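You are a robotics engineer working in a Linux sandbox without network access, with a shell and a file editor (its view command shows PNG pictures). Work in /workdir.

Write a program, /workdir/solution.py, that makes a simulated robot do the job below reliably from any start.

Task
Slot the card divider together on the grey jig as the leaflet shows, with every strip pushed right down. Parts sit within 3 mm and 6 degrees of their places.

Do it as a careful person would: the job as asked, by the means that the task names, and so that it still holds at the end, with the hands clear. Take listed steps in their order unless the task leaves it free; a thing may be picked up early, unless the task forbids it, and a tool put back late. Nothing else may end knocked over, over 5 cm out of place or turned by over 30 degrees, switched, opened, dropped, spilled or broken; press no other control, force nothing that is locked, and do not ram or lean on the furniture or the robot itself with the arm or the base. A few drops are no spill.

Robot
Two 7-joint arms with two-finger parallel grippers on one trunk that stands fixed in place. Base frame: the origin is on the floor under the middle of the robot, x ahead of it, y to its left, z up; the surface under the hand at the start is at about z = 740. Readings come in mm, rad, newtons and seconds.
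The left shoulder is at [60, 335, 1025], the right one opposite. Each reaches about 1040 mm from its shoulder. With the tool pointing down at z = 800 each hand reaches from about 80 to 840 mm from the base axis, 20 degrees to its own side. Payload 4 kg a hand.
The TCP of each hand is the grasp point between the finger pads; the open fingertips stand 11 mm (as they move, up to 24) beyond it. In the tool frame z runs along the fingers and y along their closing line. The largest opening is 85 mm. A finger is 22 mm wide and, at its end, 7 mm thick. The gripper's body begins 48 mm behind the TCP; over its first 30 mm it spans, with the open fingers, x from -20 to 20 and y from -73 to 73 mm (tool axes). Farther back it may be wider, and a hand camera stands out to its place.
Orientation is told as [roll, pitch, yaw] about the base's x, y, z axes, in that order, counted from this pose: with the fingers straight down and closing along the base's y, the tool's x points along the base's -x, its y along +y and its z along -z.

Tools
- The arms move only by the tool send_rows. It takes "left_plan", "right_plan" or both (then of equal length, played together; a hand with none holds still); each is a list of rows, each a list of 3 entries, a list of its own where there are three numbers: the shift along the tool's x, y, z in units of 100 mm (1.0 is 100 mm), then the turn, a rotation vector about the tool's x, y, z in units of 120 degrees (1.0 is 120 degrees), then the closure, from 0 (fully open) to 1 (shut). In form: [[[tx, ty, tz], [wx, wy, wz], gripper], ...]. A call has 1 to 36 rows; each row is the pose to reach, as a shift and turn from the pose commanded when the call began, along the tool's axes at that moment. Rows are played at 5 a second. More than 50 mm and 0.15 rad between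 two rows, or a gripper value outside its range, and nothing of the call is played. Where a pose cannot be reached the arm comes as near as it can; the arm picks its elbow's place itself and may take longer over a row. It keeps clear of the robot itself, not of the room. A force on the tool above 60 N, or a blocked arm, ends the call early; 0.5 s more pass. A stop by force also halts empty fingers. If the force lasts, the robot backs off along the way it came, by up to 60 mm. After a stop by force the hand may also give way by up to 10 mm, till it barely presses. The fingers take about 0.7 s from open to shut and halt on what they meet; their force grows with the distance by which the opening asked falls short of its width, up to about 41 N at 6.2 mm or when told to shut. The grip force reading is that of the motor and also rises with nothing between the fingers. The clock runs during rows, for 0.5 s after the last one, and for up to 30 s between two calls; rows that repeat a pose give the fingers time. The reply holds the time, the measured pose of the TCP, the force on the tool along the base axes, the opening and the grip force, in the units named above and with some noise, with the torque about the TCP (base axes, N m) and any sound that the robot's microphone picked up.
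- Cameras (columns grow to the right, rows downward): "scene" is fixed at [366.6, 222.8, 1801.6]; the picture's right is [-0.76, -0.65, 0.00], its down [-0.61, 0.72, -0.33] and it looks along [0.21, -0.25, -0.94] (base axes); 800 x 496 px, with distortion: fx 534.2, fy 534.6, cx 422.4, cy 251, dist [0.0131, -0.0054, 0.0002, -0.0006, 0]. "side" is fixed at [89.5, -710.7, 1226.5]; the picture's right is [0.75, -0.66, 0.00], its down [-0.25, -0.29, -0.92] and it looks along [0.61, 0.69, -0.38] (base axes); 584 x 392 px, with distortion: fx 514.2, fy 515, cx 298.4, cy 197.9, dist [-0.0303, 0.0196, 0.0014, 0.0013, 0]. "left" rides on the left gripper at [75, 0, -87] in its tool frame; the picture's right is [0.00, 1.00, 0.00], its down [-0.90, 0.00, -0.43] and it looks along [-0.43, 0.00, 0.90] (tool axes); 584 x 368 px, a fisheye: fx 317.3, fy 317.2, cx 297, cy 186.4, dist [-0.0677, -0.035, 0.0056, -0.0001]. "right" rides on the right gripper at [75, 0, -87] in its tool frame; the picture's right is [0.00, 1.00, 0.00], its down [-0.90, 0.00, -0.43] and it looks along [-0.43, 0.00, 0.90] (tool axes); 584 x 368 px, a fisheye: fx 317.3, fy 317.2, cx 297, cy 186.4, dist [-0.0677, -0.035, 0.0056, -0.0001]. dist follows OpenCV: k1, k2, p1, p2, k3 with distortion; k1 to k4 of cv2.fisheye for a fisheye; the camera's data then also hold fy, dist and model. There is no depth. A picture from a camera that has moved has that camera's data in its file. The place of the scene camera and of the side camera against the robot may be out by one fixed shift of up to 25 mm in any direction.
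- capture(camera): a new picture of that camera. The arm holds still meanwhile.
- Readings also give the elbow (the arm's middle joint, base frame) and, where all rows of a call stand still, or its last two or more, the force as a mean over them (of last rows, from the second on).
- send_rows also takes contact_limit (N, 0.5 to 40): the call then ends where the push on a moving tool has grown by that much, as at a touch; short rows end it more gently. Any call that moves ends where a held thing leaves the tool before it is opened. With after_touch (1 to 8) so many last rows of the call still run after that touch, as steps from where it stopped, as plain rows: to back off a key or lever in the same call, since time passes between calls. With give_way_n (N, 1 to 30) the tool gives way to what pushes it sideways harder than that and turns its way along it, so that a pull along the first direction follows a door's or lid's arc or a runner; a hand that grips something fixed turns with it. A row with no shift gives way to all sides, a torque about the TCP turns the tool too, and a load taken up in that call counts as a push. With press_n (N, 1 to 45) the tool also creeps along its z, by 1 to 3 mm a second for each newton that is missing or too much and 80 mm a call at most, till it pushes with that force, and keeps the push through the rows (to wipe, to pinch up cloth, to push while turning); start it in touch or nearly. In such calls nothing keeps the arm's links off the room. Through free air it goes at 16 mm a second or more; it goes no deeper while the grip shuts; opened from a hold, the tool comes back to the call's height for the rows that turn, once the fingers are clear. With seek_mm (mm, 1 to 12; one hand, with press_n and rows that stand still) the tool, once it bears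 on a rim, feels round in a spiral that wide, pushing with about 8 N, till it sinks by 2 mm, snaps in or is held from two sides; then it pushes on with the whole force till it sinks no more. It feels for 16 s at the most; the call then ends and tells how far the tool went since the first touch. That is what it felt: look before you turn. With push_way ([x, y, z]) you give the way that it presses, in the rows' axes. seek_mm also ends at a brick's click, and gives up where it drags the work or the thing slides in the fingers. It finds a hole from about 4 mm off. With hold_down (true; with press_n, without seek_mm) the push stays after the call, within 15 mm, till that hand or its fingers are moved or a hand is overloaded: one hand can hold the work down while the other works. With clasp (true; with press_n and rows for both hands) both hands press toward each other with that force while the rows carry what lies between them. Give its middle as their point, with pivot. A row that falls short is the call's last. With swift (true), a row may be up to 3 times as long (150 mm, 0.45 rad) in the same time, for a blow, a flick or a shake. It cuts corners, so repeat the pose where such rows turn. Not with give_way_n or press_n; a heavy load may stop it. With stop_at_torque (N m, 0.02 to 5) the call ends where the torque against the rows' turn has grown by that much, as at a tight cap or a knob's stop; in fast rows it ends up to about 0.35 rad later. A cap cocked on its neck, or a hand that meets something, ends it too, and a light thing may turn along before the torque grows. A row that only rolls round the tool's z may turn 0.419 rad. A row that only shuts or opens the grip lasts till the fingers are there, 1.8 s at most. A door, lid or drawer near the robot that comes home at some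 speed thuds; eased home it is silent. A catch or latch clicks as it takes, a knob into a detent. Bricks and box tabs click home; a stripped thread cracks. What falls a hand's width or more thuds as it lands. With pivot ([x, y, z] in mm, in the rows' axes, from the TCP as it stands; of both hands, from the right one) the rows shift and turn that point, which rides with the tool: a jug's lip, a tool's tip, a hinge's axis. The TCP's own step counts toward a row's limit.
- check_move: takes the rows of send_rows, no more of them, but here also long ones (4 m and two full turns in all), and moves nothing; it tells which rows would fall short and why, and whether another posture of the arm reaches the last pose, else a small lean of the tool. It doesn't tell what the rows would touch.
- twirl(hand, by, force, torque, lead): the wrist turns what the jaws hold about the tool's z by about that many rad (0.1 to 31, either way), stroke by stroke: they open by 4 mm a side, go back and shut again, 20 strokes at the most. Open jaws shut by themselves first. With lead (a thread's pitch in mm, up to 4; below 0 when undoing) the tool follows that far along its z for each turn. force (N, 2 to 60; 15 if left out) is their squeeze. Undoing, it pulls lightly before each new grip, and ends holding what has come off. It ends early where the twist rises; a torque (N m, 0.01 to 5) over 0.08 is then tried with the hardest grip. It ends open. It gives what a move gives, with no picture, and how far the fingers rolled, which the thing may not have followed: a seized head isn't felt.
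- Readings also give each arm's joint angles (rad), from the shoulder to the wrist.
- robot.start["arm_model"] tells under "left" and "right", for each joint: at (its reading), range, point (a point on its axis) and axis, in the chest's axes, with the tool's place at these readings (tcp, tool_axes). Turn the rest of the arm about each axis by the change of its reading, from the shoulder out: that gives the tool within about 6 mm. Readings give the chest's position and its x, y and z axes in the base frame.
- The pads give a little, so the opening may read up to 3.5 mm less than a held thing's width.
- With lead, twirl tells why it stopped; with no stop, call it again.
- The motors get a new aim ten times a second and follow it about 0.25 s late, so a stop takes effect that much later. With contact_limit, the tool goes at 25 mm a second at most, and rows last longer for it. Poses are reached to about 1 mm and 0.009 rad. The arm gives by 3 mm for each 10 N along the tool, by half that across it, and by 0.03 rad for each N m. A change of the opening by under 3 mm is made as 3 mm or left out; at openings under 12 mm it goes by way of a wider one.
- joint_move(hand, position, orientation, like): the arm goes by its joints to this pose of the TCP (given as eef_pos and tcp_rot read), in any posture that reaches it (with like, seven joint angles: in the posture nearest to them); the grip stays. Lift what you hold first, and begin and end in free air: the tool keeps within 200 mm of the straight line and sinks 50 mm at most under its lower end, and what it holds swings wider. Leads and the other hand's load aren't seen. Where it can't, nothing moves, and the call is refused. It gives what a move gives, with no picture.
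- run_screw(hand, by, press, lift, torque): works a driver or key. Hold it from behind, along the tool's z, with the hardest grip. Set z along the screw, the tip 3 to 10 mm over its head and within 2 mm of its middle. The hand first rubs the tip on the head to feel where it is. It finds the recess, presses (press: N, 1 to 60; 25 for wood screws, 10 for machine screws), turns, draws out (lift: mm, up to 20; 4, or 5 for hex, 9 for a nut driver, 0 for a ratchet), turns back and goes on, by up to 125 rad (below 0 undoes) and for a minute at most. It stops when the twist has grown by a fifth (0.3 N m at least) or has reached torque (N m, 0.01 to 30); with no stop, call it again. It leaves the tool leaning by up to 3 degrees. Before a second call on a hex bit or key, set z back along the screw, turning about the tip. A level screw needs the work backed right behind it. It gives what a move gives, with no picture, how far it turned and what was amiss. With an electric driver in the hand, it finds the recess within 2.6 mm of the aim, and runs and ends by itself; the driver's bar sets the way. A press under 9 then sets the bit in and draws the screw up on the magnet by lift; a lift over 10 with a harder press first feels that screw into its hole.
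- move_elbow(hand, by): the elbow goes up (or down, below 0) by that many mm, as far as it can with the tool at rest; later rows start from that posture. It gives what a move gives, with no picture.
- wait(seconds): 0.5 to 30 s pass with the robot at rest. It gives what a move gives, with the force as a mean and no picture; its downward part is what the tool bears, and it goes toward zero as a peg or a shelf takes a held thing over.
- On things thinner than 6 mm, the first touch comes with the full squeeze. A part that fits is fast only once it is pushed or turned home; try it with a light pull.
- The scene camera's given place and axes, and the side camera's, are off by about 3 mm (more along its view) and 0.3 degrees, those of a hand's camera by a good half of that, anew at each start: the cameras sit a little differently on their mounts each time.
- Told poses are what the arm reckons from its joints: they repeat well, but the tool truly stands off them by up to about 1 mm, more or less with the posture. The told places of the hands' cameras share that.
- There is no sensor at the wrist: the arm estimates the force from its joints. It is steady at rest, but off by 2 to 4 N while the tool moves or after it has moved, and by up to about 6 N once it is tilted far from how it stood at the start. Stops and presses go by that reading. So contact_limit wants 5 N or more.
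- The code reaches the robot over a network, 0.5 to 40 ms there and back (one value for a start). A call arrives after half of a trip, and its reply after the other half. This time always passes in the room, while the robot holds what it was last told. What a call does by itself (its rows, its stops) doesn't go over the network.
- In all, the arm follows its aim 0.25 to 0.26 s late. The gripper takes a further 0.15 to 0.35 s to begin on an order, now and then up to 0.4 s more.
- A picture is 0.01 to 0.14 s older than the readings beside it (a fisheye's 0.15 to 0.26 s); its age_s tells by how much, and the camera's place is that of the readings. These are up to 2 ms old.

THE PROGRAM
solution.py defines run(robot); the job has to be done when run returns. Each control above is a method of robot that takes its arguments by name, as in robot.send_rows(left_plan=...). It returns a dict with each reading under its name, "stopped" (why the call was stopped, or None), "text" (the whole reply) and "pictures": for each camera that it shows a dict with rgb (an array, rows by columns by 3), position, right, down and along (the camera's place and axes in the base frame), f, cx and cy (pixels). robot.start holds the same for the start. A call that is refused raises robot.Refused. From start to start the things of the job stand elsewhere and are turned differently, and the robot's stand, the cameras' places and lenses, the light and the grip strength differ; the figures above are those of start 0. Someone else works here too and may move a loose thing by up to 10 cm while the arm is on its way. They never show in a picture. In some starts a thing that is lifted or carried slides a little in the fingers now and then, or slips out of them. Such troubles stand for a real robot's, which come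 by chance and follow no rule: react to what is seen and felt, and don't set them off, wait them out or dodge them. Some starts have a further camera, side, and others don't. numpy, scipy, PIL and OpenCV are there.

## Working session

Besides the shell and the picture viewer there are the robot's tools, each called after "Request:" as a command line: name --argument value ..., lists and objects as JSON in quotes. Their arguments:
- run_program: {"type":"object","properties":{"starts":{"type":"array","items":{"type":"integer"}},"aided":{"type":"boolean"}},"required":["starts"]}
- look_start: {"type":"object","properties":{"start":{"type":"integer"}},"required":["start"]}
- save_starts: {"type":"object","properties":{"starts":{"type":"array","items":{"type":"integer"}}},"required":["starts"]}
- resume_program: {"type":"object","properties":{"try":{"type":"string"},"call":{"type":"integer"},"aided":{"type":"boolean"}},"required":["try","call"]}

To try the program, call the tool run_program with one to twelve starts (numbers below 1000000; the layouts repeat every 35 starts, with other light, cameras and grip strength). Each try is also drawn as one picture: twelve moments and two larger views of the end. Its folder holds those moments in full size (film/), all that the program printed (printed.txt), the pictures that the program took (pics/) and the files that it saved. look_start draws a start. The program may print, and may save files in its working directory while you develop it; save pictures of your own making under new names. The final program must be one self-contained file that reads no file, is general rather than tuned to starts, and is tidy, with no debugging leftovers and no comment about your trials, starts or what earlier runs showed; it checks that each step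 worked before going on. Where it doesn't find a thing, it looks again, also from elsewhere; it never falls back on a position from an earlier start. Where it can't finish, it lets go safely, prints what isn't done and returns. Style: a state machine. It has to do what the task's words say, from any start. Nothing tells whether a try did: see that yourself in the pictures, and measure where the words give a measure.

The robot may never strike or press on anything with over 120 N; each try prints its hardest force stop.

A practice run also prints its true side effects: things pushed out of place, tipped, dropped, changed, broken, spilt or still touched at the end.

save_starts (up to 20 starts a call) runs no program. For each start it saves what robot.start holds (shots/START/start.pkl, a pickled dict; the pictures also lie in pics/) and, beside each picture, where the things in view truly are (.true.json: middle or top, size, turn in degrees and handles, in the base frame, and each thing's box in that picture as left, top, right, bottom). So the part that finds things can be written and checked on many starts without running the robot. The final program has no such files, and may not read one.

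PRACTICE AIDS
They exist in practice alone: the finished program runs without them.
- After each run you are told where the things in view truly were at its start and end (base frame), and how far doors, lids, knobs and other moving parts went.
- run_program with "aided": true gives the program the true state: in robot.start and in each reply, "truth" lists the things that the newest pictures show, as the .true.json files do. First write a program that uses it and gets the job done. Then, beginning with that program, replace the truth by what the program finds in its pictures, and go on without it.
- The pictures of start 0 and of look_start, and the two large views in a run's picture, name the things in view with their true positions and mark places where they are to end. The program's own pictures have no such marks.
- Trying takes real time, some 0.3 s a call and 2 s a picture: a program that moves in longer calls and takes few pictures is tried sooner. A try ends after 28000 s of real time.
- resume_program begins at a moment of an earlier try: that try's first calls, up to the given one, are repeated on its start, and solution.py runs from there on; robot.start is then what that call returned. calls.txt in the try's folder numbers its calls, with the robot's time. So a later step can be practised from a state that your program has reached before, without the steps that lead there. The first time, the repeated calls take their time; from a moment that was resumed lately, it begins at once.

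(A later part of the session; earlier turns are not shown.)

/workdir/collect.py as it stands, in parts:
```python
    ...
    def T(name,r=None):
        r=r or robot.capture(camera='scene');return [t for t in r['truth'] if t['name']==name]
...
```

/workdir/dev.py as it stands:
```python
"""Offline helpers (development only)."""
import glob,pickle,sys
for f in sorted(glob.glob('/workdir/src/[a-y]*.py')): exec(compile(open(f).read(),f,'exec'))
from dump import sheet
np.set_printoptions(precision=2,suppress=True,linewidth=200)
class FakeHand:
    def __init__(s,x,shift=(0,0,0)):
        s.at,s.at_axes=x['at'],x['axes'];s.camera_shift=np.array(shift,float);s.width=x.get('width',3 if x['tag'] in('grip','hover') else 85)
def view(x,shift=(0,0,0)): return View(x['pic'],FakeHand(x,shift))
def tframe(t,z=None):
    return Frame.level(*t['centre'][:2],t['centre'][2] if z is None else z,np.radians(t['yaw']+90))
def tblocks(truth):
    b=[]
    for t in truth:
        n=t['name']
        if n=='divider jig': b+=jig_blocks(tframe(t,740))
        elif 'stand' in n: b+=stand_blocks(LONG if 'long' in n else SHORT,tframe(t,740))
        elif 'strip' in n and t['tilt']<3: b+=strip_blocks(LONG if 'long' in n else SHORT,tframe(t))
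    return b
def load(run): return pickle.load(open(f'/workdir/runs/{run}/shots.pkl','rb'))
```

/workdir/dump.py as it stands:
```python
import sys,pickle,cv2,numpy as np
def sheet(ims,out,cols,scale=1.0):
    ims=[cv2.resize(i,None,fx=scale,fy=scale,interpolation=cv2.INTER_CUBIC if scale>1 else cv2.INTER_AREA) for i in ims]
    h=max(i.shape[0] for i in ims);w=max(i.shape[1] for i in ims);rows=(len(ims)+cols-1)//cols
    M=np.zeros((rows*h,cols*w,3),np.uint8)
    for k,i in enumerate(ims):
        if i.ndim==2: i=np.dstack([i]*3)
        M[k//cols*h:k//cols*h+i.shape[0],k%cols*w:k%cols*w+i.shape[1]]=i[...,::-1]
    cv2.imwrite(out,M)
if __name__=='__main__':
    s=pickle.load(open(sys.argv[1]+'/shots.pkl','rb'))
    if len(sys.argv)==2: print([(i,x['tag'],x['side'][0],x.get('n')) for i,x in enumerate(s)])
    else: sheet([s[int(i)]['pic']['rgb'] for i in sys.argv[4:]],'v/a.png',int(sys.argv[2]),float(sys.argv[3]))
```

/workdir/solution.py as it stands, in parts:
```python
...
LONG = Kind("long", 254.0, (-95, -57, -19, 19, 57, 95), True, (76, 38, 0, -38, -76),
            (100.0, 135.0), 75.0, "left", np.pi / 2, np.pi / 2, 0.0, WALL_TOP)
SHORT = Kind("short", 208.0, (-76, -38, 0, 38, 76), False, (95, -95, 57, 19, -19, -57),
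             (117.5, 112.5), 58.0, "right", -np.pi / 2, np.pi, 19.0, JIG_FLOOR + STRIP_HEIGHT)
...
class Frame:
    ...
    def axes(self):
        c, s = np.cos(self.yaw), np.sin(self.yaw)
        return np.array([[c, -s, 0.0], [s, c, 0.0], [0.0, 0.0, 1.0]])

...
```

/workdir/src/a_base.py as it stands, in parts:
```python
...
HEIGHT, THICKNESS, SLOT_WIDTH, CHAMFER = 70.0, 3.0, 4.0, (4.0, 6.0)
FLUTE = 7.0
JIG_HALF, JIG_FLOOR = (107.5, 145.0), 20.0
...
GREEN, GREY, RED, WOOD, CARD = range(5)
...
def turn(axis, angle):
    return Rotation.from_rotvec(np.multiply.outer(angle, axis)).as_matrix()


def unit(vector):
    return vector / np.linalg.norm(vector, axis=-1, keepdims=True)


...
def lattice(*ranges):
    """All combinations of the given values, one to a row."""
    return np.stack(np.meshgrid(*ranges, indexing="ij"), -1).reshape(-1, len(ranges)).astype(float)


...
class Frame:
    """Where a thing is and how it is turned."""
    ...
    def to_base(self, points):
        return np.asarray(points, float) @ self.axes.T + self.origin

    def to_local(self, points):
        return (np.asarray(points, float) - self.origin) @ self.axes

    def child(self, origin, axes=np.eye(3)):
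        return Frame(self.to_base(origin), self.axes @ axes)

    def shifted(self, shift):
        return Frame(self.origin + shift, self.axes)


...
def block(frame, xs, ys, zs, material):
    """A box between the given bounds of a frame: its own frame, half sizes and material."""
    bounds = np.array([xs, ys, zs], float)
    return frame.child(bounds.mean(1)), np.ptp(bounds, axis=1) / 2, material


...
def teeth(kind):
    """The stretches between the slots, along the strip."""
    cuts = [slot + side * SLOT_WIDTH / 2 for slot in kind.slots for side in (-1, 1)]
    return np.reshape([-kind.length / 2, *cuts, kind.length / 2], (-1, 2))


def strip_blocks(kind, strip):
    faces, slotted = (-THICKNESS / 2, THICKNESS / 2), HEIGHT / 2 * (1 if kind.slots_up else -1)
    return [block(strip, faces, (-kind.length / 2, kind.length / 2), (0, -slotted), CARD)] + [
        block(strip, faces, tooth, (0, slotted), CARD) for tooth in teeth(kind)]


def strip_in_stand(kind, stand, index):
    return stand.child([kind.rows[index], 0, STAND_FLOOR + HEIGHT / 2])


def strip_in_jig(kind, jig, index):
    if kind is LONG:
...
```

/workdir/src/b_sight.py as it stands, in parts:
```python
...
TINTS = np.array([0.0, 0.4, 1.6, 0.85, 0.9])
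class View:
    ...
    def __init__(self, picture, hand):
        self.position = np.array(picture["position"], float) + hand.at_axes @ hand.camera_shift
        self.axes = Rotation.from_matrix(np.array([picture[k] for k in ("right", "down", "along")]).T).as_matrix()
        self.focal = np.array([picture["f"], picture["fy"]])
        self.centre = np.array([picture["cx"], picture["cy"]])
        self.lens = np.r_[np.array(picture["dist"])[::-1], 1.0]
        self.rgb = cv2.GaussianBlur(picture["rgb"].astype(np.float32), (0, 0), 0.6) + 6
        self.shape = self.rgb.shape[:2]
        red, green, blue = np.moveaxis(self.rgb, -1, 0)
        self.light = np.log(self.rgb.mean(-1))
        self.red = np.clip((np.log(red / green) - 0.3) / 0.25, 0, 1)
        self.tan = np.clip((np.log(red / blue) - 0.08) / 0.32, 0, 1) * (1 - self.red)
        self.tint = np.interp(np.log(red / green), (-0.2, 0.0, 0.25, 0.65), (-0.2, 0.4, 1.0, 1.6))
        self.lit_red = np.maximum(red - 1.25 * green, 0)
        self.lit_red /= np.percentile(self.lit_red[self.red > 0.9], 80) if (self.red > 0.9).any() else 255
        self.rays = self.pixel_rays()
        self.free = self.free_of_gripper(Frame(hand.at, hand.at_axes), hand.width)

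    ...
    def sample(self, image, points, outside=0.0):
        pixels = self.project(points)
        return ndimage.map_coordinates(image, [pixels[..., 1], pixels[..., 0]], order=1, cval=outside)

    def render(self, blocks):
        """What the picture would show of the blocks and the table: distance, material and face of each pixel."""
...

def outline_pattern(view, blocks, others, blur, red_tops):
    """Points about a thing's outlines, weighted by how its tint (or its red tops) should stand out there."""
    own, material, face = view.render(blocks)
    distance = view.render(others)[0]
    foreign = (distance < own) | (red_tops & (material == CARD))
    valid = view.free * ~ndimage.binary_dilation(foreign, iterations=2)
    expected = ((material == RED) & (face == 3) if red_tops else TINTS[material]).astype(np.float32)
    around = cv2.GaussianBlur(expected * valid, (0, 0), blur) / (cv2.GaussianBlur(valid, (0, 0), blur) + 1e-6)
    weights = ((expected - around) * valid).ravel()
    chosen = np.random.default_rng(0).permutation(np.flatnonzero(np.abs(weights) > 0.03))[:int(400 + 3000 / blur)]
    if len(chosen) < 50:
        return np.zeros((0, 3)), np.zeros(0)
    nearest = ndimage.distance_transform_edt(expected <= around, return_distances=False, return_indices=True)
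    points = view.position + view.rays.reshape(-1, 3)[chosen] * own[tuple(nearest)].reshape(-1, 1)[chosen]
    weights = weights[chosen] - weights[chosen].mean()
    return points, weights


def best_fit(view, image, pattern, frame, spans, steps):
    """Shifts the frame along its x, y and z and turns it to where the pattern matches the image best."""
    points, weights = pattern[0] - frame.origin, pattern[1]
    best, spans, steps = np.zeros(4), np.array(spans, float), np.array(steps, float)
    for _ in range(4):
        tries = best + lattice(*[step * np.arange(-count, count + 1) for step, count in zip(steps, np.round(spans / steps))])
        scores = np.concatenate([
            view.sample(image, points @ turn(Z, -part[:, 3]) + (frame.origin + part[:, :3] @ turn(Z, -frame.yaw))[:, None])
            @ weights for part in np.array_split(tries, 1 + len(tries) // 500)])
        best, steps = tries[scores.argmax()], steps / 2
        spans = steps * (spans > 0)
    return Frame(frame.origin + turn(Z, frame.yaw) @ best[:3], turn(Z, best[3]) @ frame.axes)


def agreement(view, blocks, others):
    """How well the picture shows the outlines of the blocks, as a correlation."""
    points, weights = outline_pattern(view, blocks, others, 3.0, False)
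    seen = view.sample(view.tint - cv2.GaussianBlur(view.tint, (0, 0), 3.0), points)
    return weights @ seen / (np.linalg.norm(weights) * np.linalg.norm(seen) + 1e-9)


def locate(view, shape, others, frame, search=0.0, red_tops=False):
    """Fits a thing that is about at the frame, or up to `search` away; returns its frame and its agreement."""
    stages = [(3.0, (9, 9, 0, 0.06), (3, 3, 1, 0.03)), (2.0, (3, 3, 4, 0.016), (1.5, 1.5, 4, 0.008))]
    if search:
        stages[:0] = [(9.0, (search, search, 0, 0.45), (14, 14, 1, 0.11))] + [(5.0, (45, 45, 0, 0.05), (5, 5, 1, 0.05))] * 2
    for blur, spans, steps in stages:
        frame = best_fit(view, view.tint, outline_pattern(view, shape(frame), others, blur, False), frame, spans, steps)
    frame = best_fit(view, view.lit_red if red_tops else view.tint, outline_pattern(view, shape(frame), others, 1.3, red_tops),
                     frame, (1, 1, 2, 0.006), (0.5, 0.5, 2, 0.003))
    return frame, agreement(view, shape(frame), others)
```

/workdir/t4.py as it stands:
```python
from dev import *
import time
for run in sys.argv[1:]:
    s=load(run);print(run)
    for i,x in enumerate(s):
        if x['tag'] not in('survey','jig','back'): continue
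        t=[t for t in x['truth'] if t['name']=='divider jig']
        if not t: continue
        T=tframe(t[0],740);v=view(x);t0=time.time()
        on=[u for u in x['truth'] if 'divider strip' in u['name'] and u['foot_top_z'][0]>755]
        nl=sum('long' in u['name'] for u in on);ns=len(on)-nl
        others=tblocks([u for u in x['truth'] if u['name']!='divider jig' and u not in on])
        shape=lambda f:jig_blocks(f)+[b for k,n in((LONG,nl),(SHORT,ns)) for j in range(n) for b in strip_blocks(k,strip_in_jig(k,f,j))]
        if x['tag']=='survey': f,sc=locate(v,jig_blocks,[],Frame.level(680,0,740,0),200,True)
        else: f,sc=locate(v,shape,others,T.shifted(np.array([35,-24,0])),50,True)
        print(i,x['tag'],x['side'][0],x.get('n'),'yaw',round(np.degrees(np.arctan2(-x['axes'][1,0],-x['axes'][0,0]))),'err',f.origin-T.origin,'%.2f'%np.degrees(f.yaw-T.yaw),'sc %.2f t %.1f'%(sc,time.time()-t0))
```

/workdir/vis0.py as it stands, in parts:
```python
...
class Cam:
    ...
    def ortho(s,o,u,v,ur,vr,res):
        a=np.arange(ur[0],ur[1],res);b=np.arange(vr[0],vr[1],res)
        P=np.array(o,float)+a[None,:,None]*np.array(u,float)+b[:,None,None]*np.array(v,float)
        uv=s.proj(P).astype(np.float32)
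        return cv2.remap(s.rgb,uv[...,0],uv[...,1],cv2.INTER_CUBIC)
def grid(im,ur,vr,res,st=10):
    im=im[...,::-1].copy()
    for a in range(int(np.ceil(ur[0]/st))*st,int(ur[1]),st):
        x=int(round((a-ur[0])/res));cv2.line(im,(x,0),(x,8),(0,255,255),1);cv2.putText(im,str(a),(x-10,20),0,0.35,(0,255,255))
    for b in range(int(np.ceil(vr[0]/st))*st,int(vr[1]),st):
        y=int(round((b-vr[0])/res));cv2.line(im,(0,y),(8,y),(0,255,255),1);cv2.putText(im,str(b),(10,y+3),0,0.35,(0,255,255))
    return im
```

```bash
cd /workdir; python3 - <<'E'
s=open('src/b_sight.py').read()
s=s.replace('''    best, spans, steps = np.zeros(4)''','''    image = (image + 1j) * view.free
    best, spans, steps = np.zeros(4)''')
s=s.replace('''        scores = np.concatenate([
            view.sample(image, points @ turn(Z, -part[:, 3]) + (frame.origin + part[:, :3] @ turn(Z, -frame.yaw))[:, None])
            @ weights for part in np.array_split(tries, 1 + len(tries) // 500)])
        best, steps = tries[scores.argmax()], steps / 2
''','''        scores = []
        for part in np.array_split(tries, 1 + len(tries) // 500):
            seen = view.sample(image, points @ turn(Z, -part[:, 3]) + (frame.origin + part[:, :3] @ turn(Z, -frame.yaw))[:, None])
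            scores.extend(seen.real @ weights / np.maximum(seen.imag @ weights ** 2, 0.6 * weights @ weights))
        best, steps = tries[np.argmax(scores)], steps / 2
''')
s=s.replace("frame = best_fit(view, view.tint, outline_pattern(view, shape(frame), others, blur, False), frame, spans, steps)",
"frame = best_fit(view, relief(view.tint, view.free, blur), outline_pattern(view, shape(frame), others, blur, False), frame, spans, steps)")
s=s.replace("frame = best_fit(view, view.lit_red if red_tops else view.tint, outline","frame = best_fit(view, relief(view.lit_red if red_tops else view.tint, view.free, 1.3), outline")
s=s.replace("view.tint - cv2.GaussianBlur(view.tint, (0, 0), 3.0)","relief(view.tint, view.free, 3.0)")
s=s.replace('''    around = cv2.GaussianBlur(expected * valid, (0, 0), blur) / (cv2.GaussianBlur(valid, (0, 0), blur) + 1e-6)
    weights = ((expected - around) * valid).ravel()
''','''    weights = relief(expected, valid, blur).ravel()
''').replace("expected <= around","weights.reshape(view.shape) < 0.03")
s=s.replace("def outline_pattern",'''def relief(image, valid, blur):
    """How each valid pixel stands out from the valid ones around it."""
    around = cv2.GaussianBlur(image * valid, (0, 0), blur) / (cv2.GaussianBlur(valid, (0, 0), blur) + 1e-6)
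    return (image - around) * valid


def outline_pattern''')
s=s.replace("    weights = weights[chosen] - weights[chosen].mean()\n    return points, weights","    return points, weights[chosen]")
open('src/b_sight.py','w').write(s)
E
python3 t4.py 010_start13 010_start2| cut -c1-80
cat > t7.py <<'E'
from dev import *
# ripple phase along the top edge, from in-hand pictures
for run in ('010_start9','010_start13','010_start5','009_start3'):
    s=load(run)
    for i,x in enumerate(s):
        if x['tag']!='grip' or x['n'] not in(0,3): continue
        v=view(x);T=Frame(x['at'],x['axes']);xs=np.arange(-62,86,.25)
        def sig(y0,sl): 
            f=lambda dy:v.sample(v.light,T.to_base(np.stack([xs,y0+sl*xs+dy,0*xs-1],1)))
            d=f(.7)-f(-.7);return d-ndimage.gaussian_filter1d(d,12)
        m=(xs>26)|(xs<-24)
        best=max(((np.abs(ndimage.gaussian_filter1d(sig(y,sl)*np.exp(2j*np.pi*xs/7),20))[m].mean(),y,sl) for y in np.arange(-4,4,.1) for sl in np.arange(-.012,.0121,.002)))
        d=sig(*best[1:]);o=''
        segs=((-51,-25),(25,51),(63,85)) if x['side']=='left' else((-60,-42),(-42,-22),(24,45),(45,65),(65,84))
        for a,b in segs:
            k=(xs>a)&(xs<b);per=max((abs(np.mean(d[k]*np.exp(2j*np.pi*xs[k]/p))),p) for p in np.arange(5.5,9,.05))[1];c=np.mean(d[k]*np.exp(2j*np.pi*xs[k]/7))
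            o+=' | p%.2f a%.2f ph%5.2f'%(per,abs(c),np.angle(c)*7/2/np.pi)
        print(run[4:],x['side'][0],'y%5.2f sl%6.3f'%best[1:],o)
E
python3 t7.py
```

```text
010_start13
0 survey l None yaw -180 err [ 0.19  2.31 -3.  ] 0.12 sc 0.65 t 2.9
1 survey r None yaw 180 err [0.62 2.75 0.  ] 0.00 sc 0.62 t 2.5
2 jig l 0 yaw -180 err [-0.5   1.56 -0.25] 0.02 sc 0.64 t 2.0
6 jig l 1 yaw 90 err [ 1.56 -0.39 -2.  ] 0.03 sc 0.53 t 1.7
13 jig l 3 yaw 90 err [77.39  0.07 -0.25] -0.01 sc 0.47 t 2.1
20 jig l 5 yaw 90 err [77.06 -0.88 -0.25] 0.06 sc 0.49 t 2.0
21 jig r 0 yaw -180 err [76.94  2.   -1.5 ] -0.02 sc 0.43 t 2.1
25 jig r 1 yaw 180 err [76.94  1.87 -2.25] 0.05 sc 0.43 t 2.1
32 jig r 3 yaw 180 err [40.5  1.4 -2. ] -0.10 sc 0.44 t 2.2
39 jig r 5 yaw 180 err [ 1.8   1.97 -3.  ] -0.12 sc 0.56 t 1.9
43 jig r 6 yaw 180 err [ 2.32  1.71 -2.25] -0.05 sc 0.51 t 2.2
44 back l None yaw 180 err [1.45 4.03 1.  ] -0.09 sc 0.42 t 1.4
45 back r None yaw 180 err [ 1.74 -2.84  2.5 ] 0.12 sc 0.48 t 1.6
46 back r None yaw -180 err [ 2.69  1.19 -2.  ] -0.02 sc 0.47 t 1.9
010_start2
0 survey l None yaw 180 err [-2.12 -0.75  3.25] -0.05 sc 0.61 t 2.4
1 survey r None yaw -180 err [-2.44  4.56 -1.75] 0.13 sc 0.59 t 2.5
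2 jig l 0 yaw -180 err [-2.13 -3.56  0.75] -0.07 sc 0.53 t 2.5
6 jig l 1 yaw 90 err [-2.31  1.14  1.75] -0.16 sc 0.59 t 1.6
10 jig r 0 yaw 180 err [-2.38  2.68  0.  ] 0.26 sc 0.50 t 2.4
14 jig r 1 yaw -180 err [-2.87  2.67 -1.5 ] 0.39 sc 0.34 t 2.2
21 back r None yaw -180 err [-1.25  2.28 -2.  ] 0.02 sc 0.43 t 1.6
22 back r None yaw 180 err [7.18 5.3  1.  ] 0.50 sc 0.21 t 2.5
start9 l y-1.10 sl 0.002  | p7.55 a0.23 ph-0.18 | p7.35 a0.41 ph-3.19 | p7.60 a0.31 ph 2.31
start9 l y-1.00 sl 0.000  | p7.50 a0.22 ph-1.72 | p7.45 a0.37 ph 2.45 | p7.35 a0.34 ph 1.22
start9 r y 1.40 sl 0.000  | p7.45 a0.23 ph 1.18 | p7.60 a0.27 ph 2.31 | p7.55 a0.40 ph-0.10 | p7.65 a0.37 ph 1.55 | p7.35 a0.28 ph 2.88
start9 r y 1.30 sl 0.000  | p7.60 a0.22 ph 0.54 | p7.75 a0.27 ph 2.17 | p7.70 a0.41 ph 0.69 | p8.05 a0.32 ph 2.46 | p7.65 a0.30 ph-3.17
start13 l y-0.50 sl 0.002  | p7.70 a0.25 ph-2.52 | p7.60 a0.36 ph 3.22 | p7.75 a0.32 ph 2.57
start13 l y-0.90 sl 0.000  | p7.15 a0.23 ph 2.01 | p7.30 a0.38 ph-2.18 | p7.70 a0.31 ph 3.29
start13 r y-0.90 sl 0.006  | p7.50 a0.22 ph-2.34 | p7.55 a0.23 ph-1.35 | p7.55 a0.34 ph 2.18 | p7.35 a0.40 ph-3.47 | p7.30 a0.30 ph-2.46
start13 r y-1.00 sl 0.004  | p7.35 a0.22 ph-1.38 | p7.50 a0.23 ph-0.33 | p7.40 a0.36 ph 2.64 | p7.30 a0.39 ph-3.27 | p7.20 a0.31 ph-2.50
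start5 l y-2.60 sl 0.000  | p7.55 a0.27 ph 0.53 | p7.70 a0.39 ph-0.11 | p8.25 a0.22 ph-0.35
start5 l y-1.00 sl 0.000  | p7.55 a0.24 ph-1.04 | p7.55 a0.37 ph-2.86 | p8.05 a0.28 ph-3.43
start5 r y-0.40 sl 0.002  | p7.20 a0.25 ph 2.90 | p7.50 a0.31 ph-2.95 | p7.40 a0.44 ph 0.42 | p7.40 a0.41 ph 1.44 | p7.10 a0.29 ph 2.11
start3 l y 1.20 sl 0.000  | p7.50 a0.17 ph 0.65 | p7.35 a0.37 ph-2.71 | p7.60 a0.28 ph 2.82
start3 l y 1.70 sl-0.006  | p7.45 a0.17 ph-1.82 | p7.55 a0.35 ph 2.82 | p7.60 a0.31 ph 2.00
start3 r y-0.40 sl 0.002  | p7.50 a0.28 ph 0.65 | p7.70 a0.29 ph 2.17 | p7.70 a0.39 ph 0.68 | p8.10 a0.32 ph 2.45 | p7.65 a0.27 ph-3.19
```

```bash
cd /workdir; python3 - <<'E'
s=open('src/b_sight.py').read()
a=s.index("def relief")
s=s[:a]+'''def relief(image, valid, blur):
    """How each valid pixel stands out from the valid ones around it."""
    around = cv2.GaussianBlur(image * valid, (0, 0), blur) / (cv2.GaussianBlur(valid, (0, 0), blur) + 1e-6)
    return (image - around) * valid


class Pattern:
    """What a view should show of a thing, kept as points that move along with it."""

    def __init__(self, view, blocks, others, red_tops=False):
        distance, material, face = view.render(blocks)
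        hidden = (view.render(others)[0] < distance) | (red_tops & (material == CARD))
        self.view, self.image = view, view.lit_red if red_tops else view.tint
        self.valid = view.free * ~ndimage.binary_dilation(hidden, iterations=2)
        self.expected = ((material == RED) & (face == 3) if red_tops else TINTS[material]).astype(np.float32)
        self.distance, self.covered = distance, material != GREEN

    def pick(self, wanted, anchors, count):
        """Some of the wanted pixels, and their places at the distance of the nearest anchor pixel."""
        chosen = np.random.default_rng(0).permutation(np.flatnonzero(wanted))[:count]
        nearest = ndimage.distance_transform_edt(~anchors, return_distances=False, return_indices=True)
        distance = self.distance[tuple(nearest)].reshape(-1, 1)[chosen]
        return chosen, self.view.position + self.view.rays.reshape(-1, 3)[chosen] * distance

    def areas(self):
        """Points on and around the thing, and a score for how well their tints match."""
        chosen, points = self.pick(ndimage.maximum_filter(self.covered, 51) * self.valid, self.covered, 800)
        expected = cv2.GaussianBlur(self.expected, (0, 0), 4).ravel()[chosen]
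        image = np.where(self.view.free, cv2.GaussianBlur(self.image, (0, 0), 4), np.nan)
        return points, lambda moved: -np.nan_to_num(np.abs(self.view.sample(image, moved, np.nan) - expected), nan=0.2).sum(-1)

    def outlines(self, blur):
        """Points along the thing's outlines, and a score for how well their contrasts match."""
        weights = relief(self.expected, self.valid, blur)
        chosen, points = self.pick(np.abs(weights) > 0.03, weights > 0.03, int(400 + 3000 / blur))
        image = relief(self.image, self.view.free, blur)
        return points, lambda moved: self.view.sample(image, moved) @ weights.ravel()[chosen]

    def agreement(self):
        """The correlation between the expected and the seen outlines."""
        expected, seen = (relief(image, self.valid, 3.0) for image in (self.expected, self.image))
        near = np.abs(expected) > 0.03
        return expected[near] @ seen[near] / (np.linalg.norm(expected[near]) * np.linalg.norm(seen[near]) + 1e-9)


def best_fit(frame, points, score, spans, steps):
    """Shifts the frame along its x, y and z and turns it to where its points score best."""
    points, heading = points - frame.origin, turn(Z, -frame.yaw)
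    best, spans, steps = np.zeros(4), np.array(spans, float), np.array(steps, float)
    for _ in range(4):
        tries = best + lattice(*[step * np.arange(-count, count + 1) for step, count in zip(steps, np.round(spans / steps))])
        scores = [score(points @ turn(Z, -part[:, 3]) + (frame.origin + part[:, :3] @ heading)[:, None])
                  for part in np.array_split(tries, 1 + len(tries) // 500)]
        best, steps = tries[np.concatenate(scores).argmax()], steps / 2
        spans = steps * (spans > 0)
    return Frame(frame.origin + best[:3] @ heading, turn(Z, best[3]) @ frame.axes)


def locate(view, shape, others, frame, search=0.0, red_tops=False):
    """Fits a thing that is about at the frame, or up to `search` away; returns its frame and its agreement."""
    for spans, steps in [((search, search, 0, 0.45), (16, 16, 1, 0.15)), ((48, 48, 0, 0.1), (8, 8, 1, 0.1))] if search else []:
        frame = best_fit(frame, *Pattern(view, shape(frame), others).areas(), spans, steps)
    for blur, spans, steps in [(3.0, (9, 9, 0, 0.06), (3, 3, 1, 0.03)), (2.0, (3, 3, 4, 0.016), (1.5, 1.5, 4, 0.008))]:
        frame = best_fit(frame, *Pattern(view, shape(frame), others).outlines(blur), spans, steps)
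    frame = best_fit(frame, *Pattern(view, shape(frame), others, red_tops).outlines(1.3), (1, 1, 2, 0.006), (0.5, 0.5, 2, 0.003))
    return frame, Pattern(view, shape(frame), others).agreement()
'''
open('src/b_sight.py','w').write(s)
E
python3 t4.py 010_start13 010_start9 009_start3| awk '/^0/&&NF==1{print} NF>1{printf "%s%s %s %s%s%s %s %s| ", $1,$3,$8,$9,$10,$11,$12,$(NF-2)} END{print ""}'
cat > t8.py <<'E'
from dev import *
from vis0 import Cam,grid
ims=[]
for run in ('010_start9','010_start13'):
    s=load(run)
    for i,x in enumerate(s):
        if x['tag']!='stand' or x['n'] not in(2,3,4): continue
        kind=LONG if x['side']=='left' else SHORT;v=view(x)
        t=min([t for t in x['truth'] if t['name']==kind.name+' divider strip'],key=lambda t:np.linalg.norm(t['centre']-v.position));T=tframe(t)
        im=Cam(x['pic']).ortho(T.to_base([0,0,35]),T.axes[:,1],T.axes[:,0],(-132,132),(-7,7),0.21)
        ims.append(grid(np.clip(im*1.4,0,255).astype(np.uint8),(-132,132),(-7,7),0.21)[...,::-1])
sheet(ims,'v/a.png',1)
E
python3 t8.py
```

```text
010_start13
0l [-0.24 2.13-2.] 0.05 0.70| 1r [ 0.442.81-1.5 ] 0.58| 2l [-0.12 1.750.] 0.00 0.65| 6l [ 1.5-0.37-1.25] -0.01 0.60| 13l [ 0.88-0.25-1. ] 0.58| 20l [ 1.31-0.56-1. ] 0.54| 21r [ 0.941.94-2. ] 0.57| 25r [ 0.872.-2.25] 0.12 0.58| 32r [ 2.311.69-2.5 ] 0.48| 39r [ 2.191.88-2.25] -0.01 0.51| 43r [ 2.061.94-2.25] -0.02 0.50| 44l [ 7.52-2.32-2. ] 0.30| 45r [ 1.551.92-3.75] -0.47 0.48| 46r [ 2.621.75-2. ] 0.48| 010_start9
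0l [ 0.92.65-3.75] -0.01 0.64| 1r [1.62 0.380.] 0.21 0.62| 2l [ 0.931.19-1.75] -0.13 0.61| 6l [ 1.69-0.44-1.25] -0.06 0.64| 15l [ 2.12-0.94-2. ] 0.61| 22l [ 1.88-0.56-1.25] 0.02 0.60| 23r [2.5 0.630.] 0.16 0.60| 27r [ 2.38-0.250. ] 0.60| 34r [3.31 0.130.] 0.08 0.51| 41r [ 3.69-0.18-0.25] 0.23 0.53| 45r [ 2.940.26-0.75] 0.31 0.51| 46r [ 2.19-0.251. ] 0.56| 009_start3
0l [ 1.44-0.560.75] 0.04 0.66| 1r [ 1.1.44-0.25] -0.11 0.68| 2l [ 1.17-2.41-2.25] 0.29 0.55| 6l [-1.8 -1.29-2.25]0.28 sc 0.55| 13l [-1.74 -1.54-2.25]0.28 sc 0.57| 20l [-1.11 -1.24-2.25]0.24 sc 0.57| 21r [2.44 1.570.] 0.14 0.58| 25l [ 1.69-1.62-3. ] 0.54| 26r [ 1.171.98-4.25] 0.58 0.49| 27l [ 1.82-1.54-2. ] 0.49| 
```

View /workdir/v/a.png

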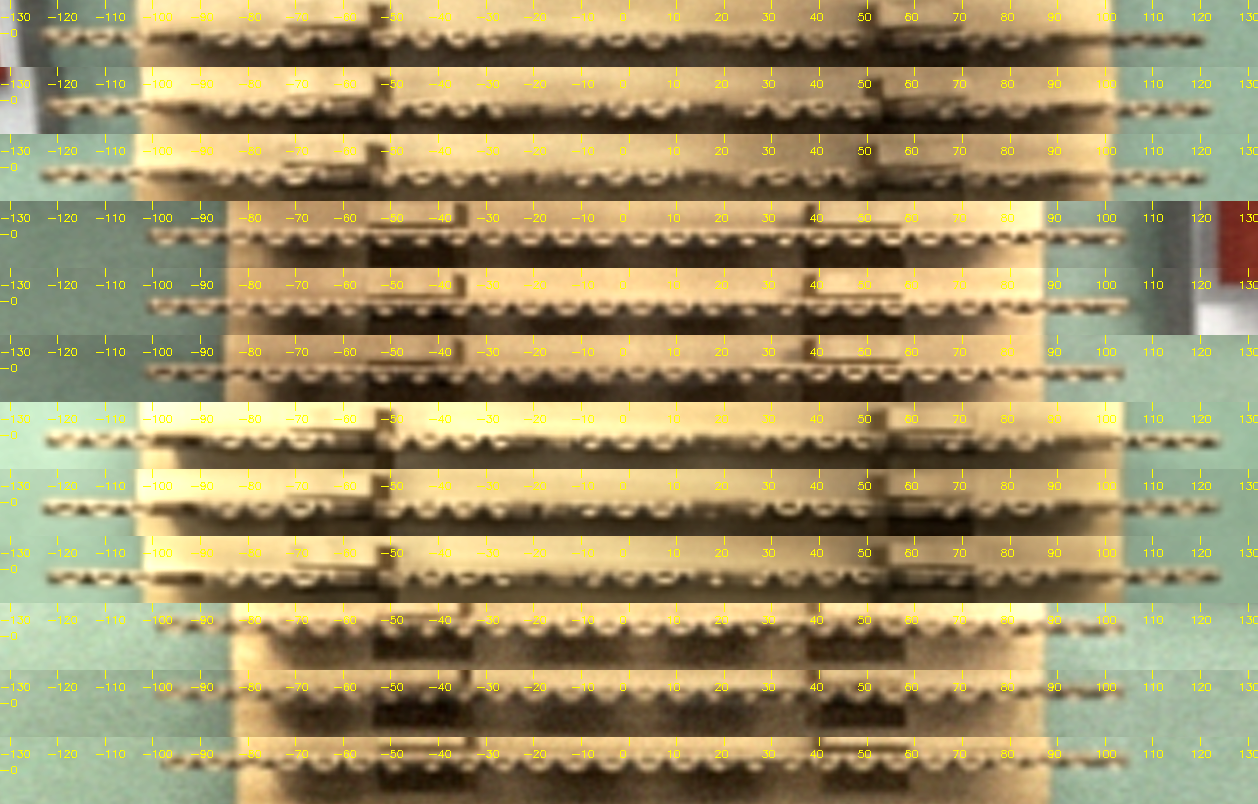

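```bash
cd /workdir; python3 - <<'E'
s=open('src/a_base.py').read()
s=s.replace("FLUTE = 7.0","FLUTE = 7.5")
a=s.index("def strip_blocks");b=s.index("def strip_in_stand")
s=s[:a]+'''def strip_blocks(kind, strip):
    faces, slotted = (-THICKNESS / 2, THICKNESS / 2), 1 if kind.slots_up else -1
    edge, shoulder = slotted * HEIGHT / 2, slotted * (HEIGHT / 2 - CHAMFER[1] / 2)
    blocks = [block(strip, faces, (-kind.length / 2, kind.length / 2), (0, -edge), CARD)]
    for start, end in teeth(kind):
        blocks += [block(strip, faces, (start, end), (0, shoulder), CARD),
                   block(strip, faces, (start + CHAMFER[0], end - CHAMFER[0]), (shoulder, edge), CARD)]
    return blocks


'''+s[b:]
open('src/a_base.py','w').write(s)
s=open('src/b_sight.py').read()
s=s.replace("def __init__(self, view, blocks, others, red_tops=False):","def __init__(self, view, blocks, behind, red_tops=False):").replace("(view.render(others)[0] < distance)","(behind < distance)")
s=s.replace('''    """What a view should show of a thing, kept as points that move along with it."""''','''    """What a view should show of a thing. `behind` holds each pixel's distance to the other things."""''')
a=s.index("def locate")
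s=s[:a]+s[a:].replace("shape(frame), others","shape(frame), behind").replace('''    for spans, steps in [((search''','''    behind = view.render(others)[0]
    for spans, steps in [((search''')
s+='''

def edge_points(across, along):
    """Points on a strip's top edge, in its frame."""
    return np.stack(np.broadcast_arrays(across, along, HEIGHT / 2), -1)


def centre_on_ends(view, kind, strip):
    """Slides the frame of a standing strip along itself, to where the view from above shows its ends."""
    step, reach = 0.2, kind.length / 2 + 60
    along = np.arange(-reach, reach, step)
    near, far, left, right = (np.stack([view.sample(channel, strip.to_base(edge_points(across, along)))
                                        for channel in np.moveaxis(view.rgb, -1, 0)]) for across in (-0.6, 0.6, -4, 4))
    contrast = np.linalg.norm(near + far - left - right, axis=0) / np.linalg.norm(left + right, axis=0)
    contrast *= view.sample(view.free, strip.to_base(edge_points(0, along)))
    rise = ndimage.gaussian_filter1d(np.minimum(contrast, 0.22), 1.6 / step, order=1)
    half = kind.length / 2 - (0.8 * CHAMFER[0] if kind.slots_up else 0)
    shifts = np.arange(-45, 45, step)
    fits = np.interp(shifts - half, along, rise) - np.interp(shifts + half, along, rise)
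    return strip.child([0, shifts[fits.argmax()], 0])


def flutes(view, points, across):
    """The wave of the corrugation along a cut edge: one half of the edge less the other."""
    wave = view.sample(view.grey, points + 0.7 * across) - view.sample(view.grey, points - 0.7 * across)
    return wave - ndimage.uniform_filter1d(wave, 15, axis=-1)


class Hold:
    """How a strip sits in the fingers, told from the corrugation that the hand's camera sees on its top edge."""

    def __init__(self, view, tool, strip):
        self.first = self.strip = Frame(tool.to_local(strip.origin), tool.axes.T @ strip.axes)
        self.along = np.arange(-56, 82, 0.5)
        self.shown = np.abs(self.along) > 24
        self.top = self.first.to_base([0, 0, HEIGHT / 2])[2]
        tries = lattice(np.arange(-2.5, 2.6, 0.1), np.arange(-0.012, 0.013, 0.002), [0], [0], [0])
        waves = self.waves(view, tool, tries)
        turning = waves * np.exp(2j * np.pi * self.along / FLUTE)
        best = np.abs(ndimage.uniform_filter1d(turning, 30, axis=-1)).sum(-1).argmax()
        self.line, self.wave = tries[best, :2], unit(waves[best])

    def waves(self, view, tool, tries):
        """The wave for each try: offset and slope across the fingers, then slide along, slide down and tilt."""
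        offset, slope, slide, sink, tilt = tries.T[..., None]
        x, z = slide + self.along * np.cos(tilt), self.top + sink - self.along * np.sin(tilt)
        points = tool.to_base(np.stack([x, offset + slope * x, z], -1))
        return flutes(view, points, tool.axes[:, 1]) * self.shown

    def update(self, view, tool):
        """Finds the strip anew; tells whether the view bears that out."""
        best = np.r_[self.line, 0, 0, 0]
        tries = best + lattice([0], [0], np.arange(-3.6, 3.7, 0.9), np.arange(-14, 23, 0.8), np.arange(-0.3, 0.31, 0.012))
        for scale in (1, 0.5, 0.25, 0.12):
            matches = np.concatenate([unit(self.waves(view, tool, part) + 1e-9) @ self.wave
                                      for part in np.array_split(tries, 1 + len(tries) // 2000)])
            best = tries[matches.argmax()]
            tries = best + lattice(*[(-step, 0, step) for step in scale * np.array([0.3, 0.002, 0.6, 0.6, 0.01])])
        slide, sink, tilt = best[2:]
        pivot, tilted = self.top * Z, turn(Y, tilt)
        self.strip = Frame(pivot + [slide, 0, sink] + tilted @ (self.first.origin - pivot), tilted @ self.first.axes)
        self.sink, self.tilt, self.match = sink, tilt, matches.max()
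        return matches.max() > 0.6
'''
s=s.replace("        self.light = np.log(self.rgb.mean(-1))\n","        self.grey = self.rgb.mean(-1)\n        self.light = np.log(self.grey)\n")
open('src/b_sight.py','w').write(s)
E
cat > t9.py <<'E'
from dev import *
import time
for run in sys.argv[1:]:
    s=load(run);print(run)
    for i,x in enumerate(s):
        if x['tag']!='hover': continue
        kind=LONG if x['side']=='left' else SHORT;g=s[i-1];o=s[i-2]
        def near(x): return min([t for t in x['truth'] if t['name']==kind.name+' divider strip'],key=lambda t:np.linalg.norm(t['centre']-x['at']+[0,0,35]))
        tg=Frame(g['at'],g['axes']);th=Frame(x['at'],x['axes']);S=tframe(near(g))
        e=centre_on_ends(view(o),kind,S.shifted(S.axes@[0,7,0]))
        h=Hold(view(g),tg,S);t0=time.time();ok=h.update(view(x),th);dt=time.time()-t0
        h2=Hold(view(x),th,th.child(h.first.origin,h.first.axes))
        print(x['side'][0],x['n'],'ends %.1f'%S.to_local(e.origin)[1],'line %.1f %.3f hover %.1f %.3f'%(*h.line,*h2.line),'m %.2f sink %.1f tilt %.1f'%(h.match,h.sink,np.degrees(h.tilt)),'err',th.to_local(near(x)['centre'])-h.strip.origin,near(x)['tilt'],'%.1fs'%dt)
E
python3 t9.py 010_start9 010_start13 010_start5
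```

```text
010_start9
l 0 ends -38.0 line -1.1 0.002 hover -1.0 0.002 m 0.98 sink 0.1 tilt 0.1 err [-0.23  0.21 -0.35] 0 3.1s
l 1 ends -38.0 line -1.0 0.000 hover -0.9 0.000 m 0.99 sink 0.3 tilt -0.1 err [-0.01  0.16 -0.55] 0 2.9s
l 2 ends -38.0 line -1.1 0.002 hover -1.2 0.000 m 0.92 sink 2.5 tilt 4.7 err [-2.66 -0.2  -2.34] 0 2.8s
l 3 ends -38.0 line -1.0 0.000 hover -1.1 0.000 m 0.99 sink -0.0 tilt -0.1 err [-0.4  -0.49 -0.45] 0 2.9s
l 4 ends -38.0 line -1.0 0.000 hover -1.1 0.002 m 1.00 sink -0.0 tilt 0.0 err [0.05 0.13 0.05] 0 3.0s
r 0 ends 50.0 line 1.4 0.000 hover 0.9 0.000 m 0.99 sink -0.2 tilt 0.0 err [-1.22 -0.52 -0.59] 0 2.7s
r 1 ends 48.0 line 0.9 -0.002 hover 0.7 -0.002 m 0.99 sink 0.1 tilt -0.0 err [-0.1  -0.2  -0.53] 0 2.7s
r 2 ends 49.8 line 1.3 0.002 hover 0.6 0.000 m 0.77 sink -1.5 tilt -1.4 err [ 4.34 -0.51  2.03] 0 2.7s
r 3 ends 48.8 line 1.3 0.000 hover 0.7 0.000 m 0.89 sink 0.8 tilt -3.1 err [ 3.51 -0.13  3.66] 2 2.6s
r 4 ends 49.4 line 1.4 0.000 hover 0.5 0.000 m 0.79 sink -0.7 tilt 0.5 err [ 3.31 -0.31  0.12] 0 2.9s
r 5 ends 50.2 line 1.2 0.000 hover 1.0 0.000 m 0.98 sink -0.5 tilt 0.1 err [-1.34 -0.11  0.64] 0 2.7s
010_start13
l 0 ends -38.0 line -0.5 0.002 hover -0.6 0.002 m 0.99 sink -0.2 tilt 0.1 err [0.18 0.37 0.35] 0 2.9s
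l 1 ends -38.0 line -0.6 0.000 hover -0.7 0.002 m 1.00 sink 0.3 tilt -0.1 err [ 0.27  0.11 -0.65] 0 2.7s
l 2 ends -38.0 line -0.7 0.002 hover -0.5 0.002 m 0.99 sink 0.1 tilt 0.1 err [-1.41  0.24  0.41] 0 2.5s
l 3 ends -38.0 line -0.9 0.000 hover -0.8 0.002 m 0.99 sink -0.2 tilt 0.0 err [-0.37  0.28  0.35] 0 2.4s
l 4 ends -38.0 line -0.5 -0.002 hover -0.7 0.002 m 0.99 sink -0.1 tilt 0.0 err [ 0.54 -0.49  0.5 ] 0 2.4s
r 0 ends 49.4 line -0.9 0.006 hover -1.0 0.002 m 0.98 sink -0.7 tilt 0.4 err [1.55 0.14 0.81] 0 2.4s
r 1 ends 48.6 line -1.2 0.004 hover -0.7 0.000 m 0.99 sink 0.1 tilt 0.3 err [ 1.34  0.29 -0.  ] 0 2.5s
r 2 ends 48.6 line -1.0 0.006 hover -0.9 0.004 m 0.99 sink 0.1 tilt 0.0 err [1.23 0.43 0.17] 0 2.7s
r 3 ends 50.0 line -1.0 0.004 hover -1.4 0.004 m 0.98 sink -0.0 tilt 0.0 err [1.38 0.37 0.64] 0 2.4s
r 4 ends 51.4 line -1.0 0.004 hover -0.8 0.002 m 0.99 sink 0.1 tilt 0.1 err [1.93 0.18 0.14] 0 2.4s
r 5 ends -38.0 line -1.1 0.002 hover -0.9 0.004 m 0.99 sink 0.1 tilt 0.3 err [1.53 0.2  0.61] 0 2.4s
010_start5
l 0 ends -38.0 line -1.2 0.002 hover -1.2 0.000 m 0.95 sink 0.3 tilt 0.1 err [ 0.16  0.18 -0.05] 0 2.6s
l 1 ends -38.0 line -1.3 -0.002 hover -2.5 0.002 m 0.95 sink 3.5 tilt 0.1 err [-0.01 -0.47 -0.35] 0 2.4s
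l 2 ends -38.0 line -1.0 0.002 hover -1.0 0.002 m 0.96 sink -0.1 tilt 0.0 err [-0.62  0.24  0.2 ] 0 2.4s
l 3 ends -38.0 line -1.0 0.000 hover -1.1 0.000 m 0.97 sink 0.1 tilt 0.0 err [-0.31  0.53  0.25] 0 2.5s
l 4 ends -38.0 line -1.4 0.000 hover -1.2 0.002 m 0.98 sink 0.1 tilt -0.1 err [-0.58  0.15  0.4 ] 0 2.5s
r 0 ends 51.4 line -0.2 -0.002 hover -0.4 0.000 m 0.96 sink -0.2 tilt 0.1 err [-0.16 -0.5   0.4 ] 0 2.6s
r 1 ends 47.0 line -0.1 -0.002 hover -0.6 -0.002 m 0.89 sink 3.1 tilt 6.6 err [-5.15 -0.67 -5.35] 0 2.5s/workdir/src/b_sight.py:162: RuntimeWarning: invalid value encountered in divide
  contrast = np.linalg.norm(near + far - left - right, axis=0) / np.linalg.norm(left + right, axis=0)
```

```bash
cd /workdir; python3 - <<'E'
s=open('src/b_sight.py').read()
s=s.replace("/ np.linalg.norm(left + right, axis=0)","/ (np.linalg.norm(left + right, axis=0) + 1)")
a=s.index("def flutes")
s=s[:a]+'''def flutes(view, points, across):
    """The corrugation along a cut edge, sampled each half mm: one half of the edge less the other."""
    wave = view.sample(view.grey, points + 0.7 * across) - view.sample(view.grey, points - 0.7 * across)
    return wave - ndimage.uniform_filter1d(wave, int(2 * FLUTE), axis=-1)


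def flute_strength(wave):
    """How strongly a wave swings with the period of the corrugation, place by place."""
    turning = wave * np.exp(1j * np.pi * np.arange(wave.shape[-1]) / FLUTE)
    return np.abs(ndimage.uniform_filter1d(turning, int(4 * FLUTE), axis=-1))


class Hold:
    """How a strip sits in the fingers, told from the corrugation that the hand's camera sees on its top edge."""

    ALONG = np.arange(-70, 90, 0.5)
    SHOWN = ((ALONG > -54) & (ALONG < -24)) | ((ALONG > 25) & (ALONG < 80))

    def __init__(self, view, tool, strip):
        self.first = self.strip = Frame(tool.to_local(strip.origin), tool.axes.T @ strip.axes)
        self.top = self.first.to_base([0, 0, HEIGHT / 2])[2]
        self.wave = unit(self.read(view, tool)[self.SHOWN])

    def read(self, view, tool):
        offset, slope = lattice(np.arange(-3, 3.1, 0.1), np.arange(-0.012, 0.013, 0.002)).T[..., None]
        lines = np.stack(np.broadcast_arrays(self.ALONG, offset + slope * self.ALONG, self.top), -1)
        waves = flutes(view, tool.to_base(lines), tool.axes[:, 1])
        best = flute_strength(waves)[:, self.SHOWN].sum(-1).argmax()
        self.line = offset[best, 0], slope[best, 0]
        return waves[best]

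    def update(self, view, tool):
        """Finds out how the strip has slid, sunk and tilted; tells whether the view bears that out."""
        wave, camera, along = self.read(view, tool), tool.to_local(view.position), self.ALONG[self.SHOWN]

        def match(motions):
            slide, sink, tilt = motions.T[..., None]
            x, z = slide + along * np.cos(tilt), self.top + sink - along * np.sin(tilt)
            seen = camera[0] + (x - camera[0]) * (self.top - camera[2]) / (z - camera[2])
            return unit(np.interp(seen, self.ALONG, wave) + 1e-9) @ self.wave - 0.01 * np.abs(slide[:, 0])

        ranges = np.arange(-4.5, 4.6, 0.9), np.arange(-16, 23, 0.8), np.arange(-0.3, 0.31, 0.012)
        matches = match(lattice(*ranges)).reshape([len(values) for values in ranges])
        peaks = np.where(matches == ndimage.maximum_filter(matches, 3), matches, -1).ravel()
        fits = [optimize.minimize(lambda motion: -match(motion[None] * [1, 1, 0.01])[0], start * [1, 1, 100], method="Powell")
                for start in lattice(*ranges)[np.argsort(-peaks)[:12]]]
        best = min(fits, key=lambda fit: fit.fun)
        slide, self.sink, self.tilt = best.x * [1, 1, 0.01]
        pivot, tilted = self.top * Z, turn(Y, self.tilt)
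        self.strip = Frame(pivot + [slide, 0, self.sink] + tilted @ (self.first.origin - pivot), tilted @ self.first.axes)
        self.match = -best.fun
        return self.match > 0.8
'''
open('src/b_sight.py','w').write(s)
E
python3 t9.py 010_start9 010_start13 010_start5 010_start2
```

```text
010_start9
l 0 ends 1.0 line -1.0 0.002 hover -1.0 0.002 m 0.97 sink 0.1 tilt 0.1 err [-0.15  0.21 -0.4 ] 0 1.3s
l 1 ends -37.6 line -0.9 0.000 hover -0.9 0.000 m 0.98 sink 0.3 tilt -0.1 err [-0.01  0.16 -0.58] 0 0.5s
l 2 ends -37.6 line -1.2 0.000 hover -1.2 0.000 m 0.99 sink 0.0 tilt -0.1 err [ 0.67 -0.2  -0.03] 0 1.3s
l 3 ends 0.4 line -1.1 0.000 hover -1.1 0.000 m 0.98 sink -0.0 tilt -0.0 err [-0.45 -0.49 -0.47] 0 0.5s
l 4 ends 32.8 line -1.2 0.002 hover -1.2 0.002 m 0.99 sink -0.0 tilt -0.0 err [0.16 0.13 0.01] 0 1.3s
r 0 ends 2.2 line 0.9 0.000 hover 0.9 0.000 m 0.98 sink -0.1 tilt -0.1 err [-1.16 -0.52 -0.65] 0 0.5s
r 1 ends 8.6 line 0.7 -0.002 hover 0.7 -0.002 m 0.97 sink 0.0 tilt 0.1 err [-0.21 -0.2  -0.55] 0 1.3s
r 2 ends 3.4 line 0.6 0.000 hover 0.6 0.000 m 0.94 sink 0.1 tilt -0.0 err [-0.3  -0.51 -0.05] 0 0.5s
r 3 ends 3.4 line 0.6 0.002 hover 0.6 0.002 m 0.95 sink 2.3 tilt 2.1 err [-0.26 -0.13  0.4 ] 2 1.3s
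r 4 ends -27.4 line 0.5 0.000 hover 0.5 0.000 m 0.96 sink -0.1 tilt -0.1 err [ 0.07 -0.31 -0.32] 0 0.5s
r 5 ends 1.0 line 1.0 0.000 hover 1.0 0.000 m 0.96 sink -0.4 tilt 0.0 err [-1.19 -0.11  0.5 ] 0 1.4s
010_start13
l 0 ends 0.0 line -0.6 0.002 hover -0.6 0.002 m 0.98 sink -0.2 tilt -0.0 err [0.35 0.37 0.3 ] 0 0.7s
l 1 ends -0.2 line -0.7 0.002 hover -0.7 0.002 m 0.99 sink 0.1 tilt 0.0 err [ 0.08  0.11 -0.52] 0 0.5s
l 2 ends 0.6 line -0.5 0.002 hover -0.5 0.002 m 0.99 sink 0.3 tilt -0.0 err [-1.19  0.24  0.21] 0 0.5s
l 3 ends -34.4 line -0.8 0.002 hover -0.8 0.002 m 0.99 sink -0.3 tilt -0.0 err [-0.35  0.28  0.39] 0 1.2s
l 4 ends -33.0 line -0.7 0.002 hover -0.7 0.002 m 0.99 sink -0.0 tilt -0.0 err [ 0.6  -0.49  0.42] 0 1.3s
r 0 ends -4.2 line -1.0 0.002 hover -1.0 0.002 m 0.98 sink -0.3 tilt 0.1 err [1.88 0.14 0.46] 0 0.5s
r 1 ends 30.6 line -0.7 0.000 hover -0.7 0.000 m 0.97 sink 0.2 tilt 0.0 err [ 1.54  0.29 -0.04] 0 1.2s
r 2 ends 28.6 line -0.9 0.004 hover -0.9 0.004 m 0.99 sink 0.0 tilt 0.0 err [1.21 0.43 0.23] 0 0.5s
r 3 ends 28.4 line -1.3 0.004 hover -1.3 0.004 m 0.98 sink -0.2 tilt 0.1 err [1.23 0.37 0.74] 0 1.3s
r 4 ends -26.6 line -0.8 0.002 hover -0.8 0.002 m 0.97 sink -0.0 tilt -0.0 err [2.   0.18 0.28] 0 1.2s
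r 5 ends -34.2 line -0.9 0.004 hover -0.9 0.004 m 0.98 sink 0.4 tilt 0.1 err [1.76 0.2  0.42] 0 0.5s
010_start5
l 0 ends -1.0 line -1.2 0.000 hover -1.2 0.000 m 0.64 sink 0.9 tilt -0.3 err [-3.02  0.18 -0.7 ] 0 1.4s
l 1 ends -34.4 line -2.5 0.002 hover -2.5 0.002 m 0.61 sink 2.2 tilt 0.8 err [-4.57 -0.47  0.86] 0 0.5s
l 2 ends -36.0 line -1.0 0.002 hover -1.0 0.002 m 0.95 sink -0.1 tilt -0.1 err [-0.48  0.24  0.17] 0 1.3s
l 3 ends -1.4 line -1.1 0.000 hover -1.1 0.000 m 0.96 sink 0.2 tilt -0.2 err [-0.09  0.53  0.11] 0 0.5s
l 4 ends -1.0 line -1.2 0.002 hover -1.2 0.002 m 0.97 sink 0.0 tilt -0.1 err [-0.58  0.15  0.47] 0 0.5s
r 0 ends 2.2 line -0.4 0.000 hover -0.4 0.000 m 0.88 sink 0.1 tilt -0.1 err [ 0.06 -0.5   0.12] 0 1.2s
r 1 ends 2.6 line -0.6 -0.002 hover -0.6 -0.002 m 0.89 sink -0.0 tilt -0.1 err [-0.01 -0.67 -0.18] 0 0.5s
010_start2
l 0 ends 2.2 line 1.8 0.002 hover 1.8 0.002 m 0.99 sink 0.4 tilt -0.1 err [0.29 0.21 0.13] 0 1.3s
r 0 ends -28.0 line -0.9 0.000 hover -0.9 0.000 m 0.69 sink 0.7 tilt -0.6 err [ 4.99  0.99 -0.62] 0 0.5s
r 1 ends 21.6 line -2.3 0.000 hover -2.3 0.000 m 0.94 sink 3.7 tilt 3.3 err [0.19 1.33 0.56] 3 1.3s
```

```bash
cd /workdir; cat > t1.py <<'E'
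import pickle,numpy as np,cv2
from vis0 import *
from dump import sheet
ims=[]
for run,idx in(('010_start5',[4,5,8,9,23,24]),('010_start2',[12,13,16,17])):
    s=pickle.load(open(f'runs/{run}/shots.pkl','rb'))
    for i in idx:
        x=s[i];c=Cam(x['pic']);A=x['axes']
        im=c.ortho(x['at']-1*A[:,2],A[:,0],A[:,1],(-70,90),(-6,6),0.13)
        im=np.clip(im*1.6,0,255).astype(np.uint8)
        ims.append(grid(im,(-70,90),(-6,6),0.13)[...,::-1])
sheet(ims,'v/a.png',1)
E
python3 t1.py
```

```text
(no output)
```

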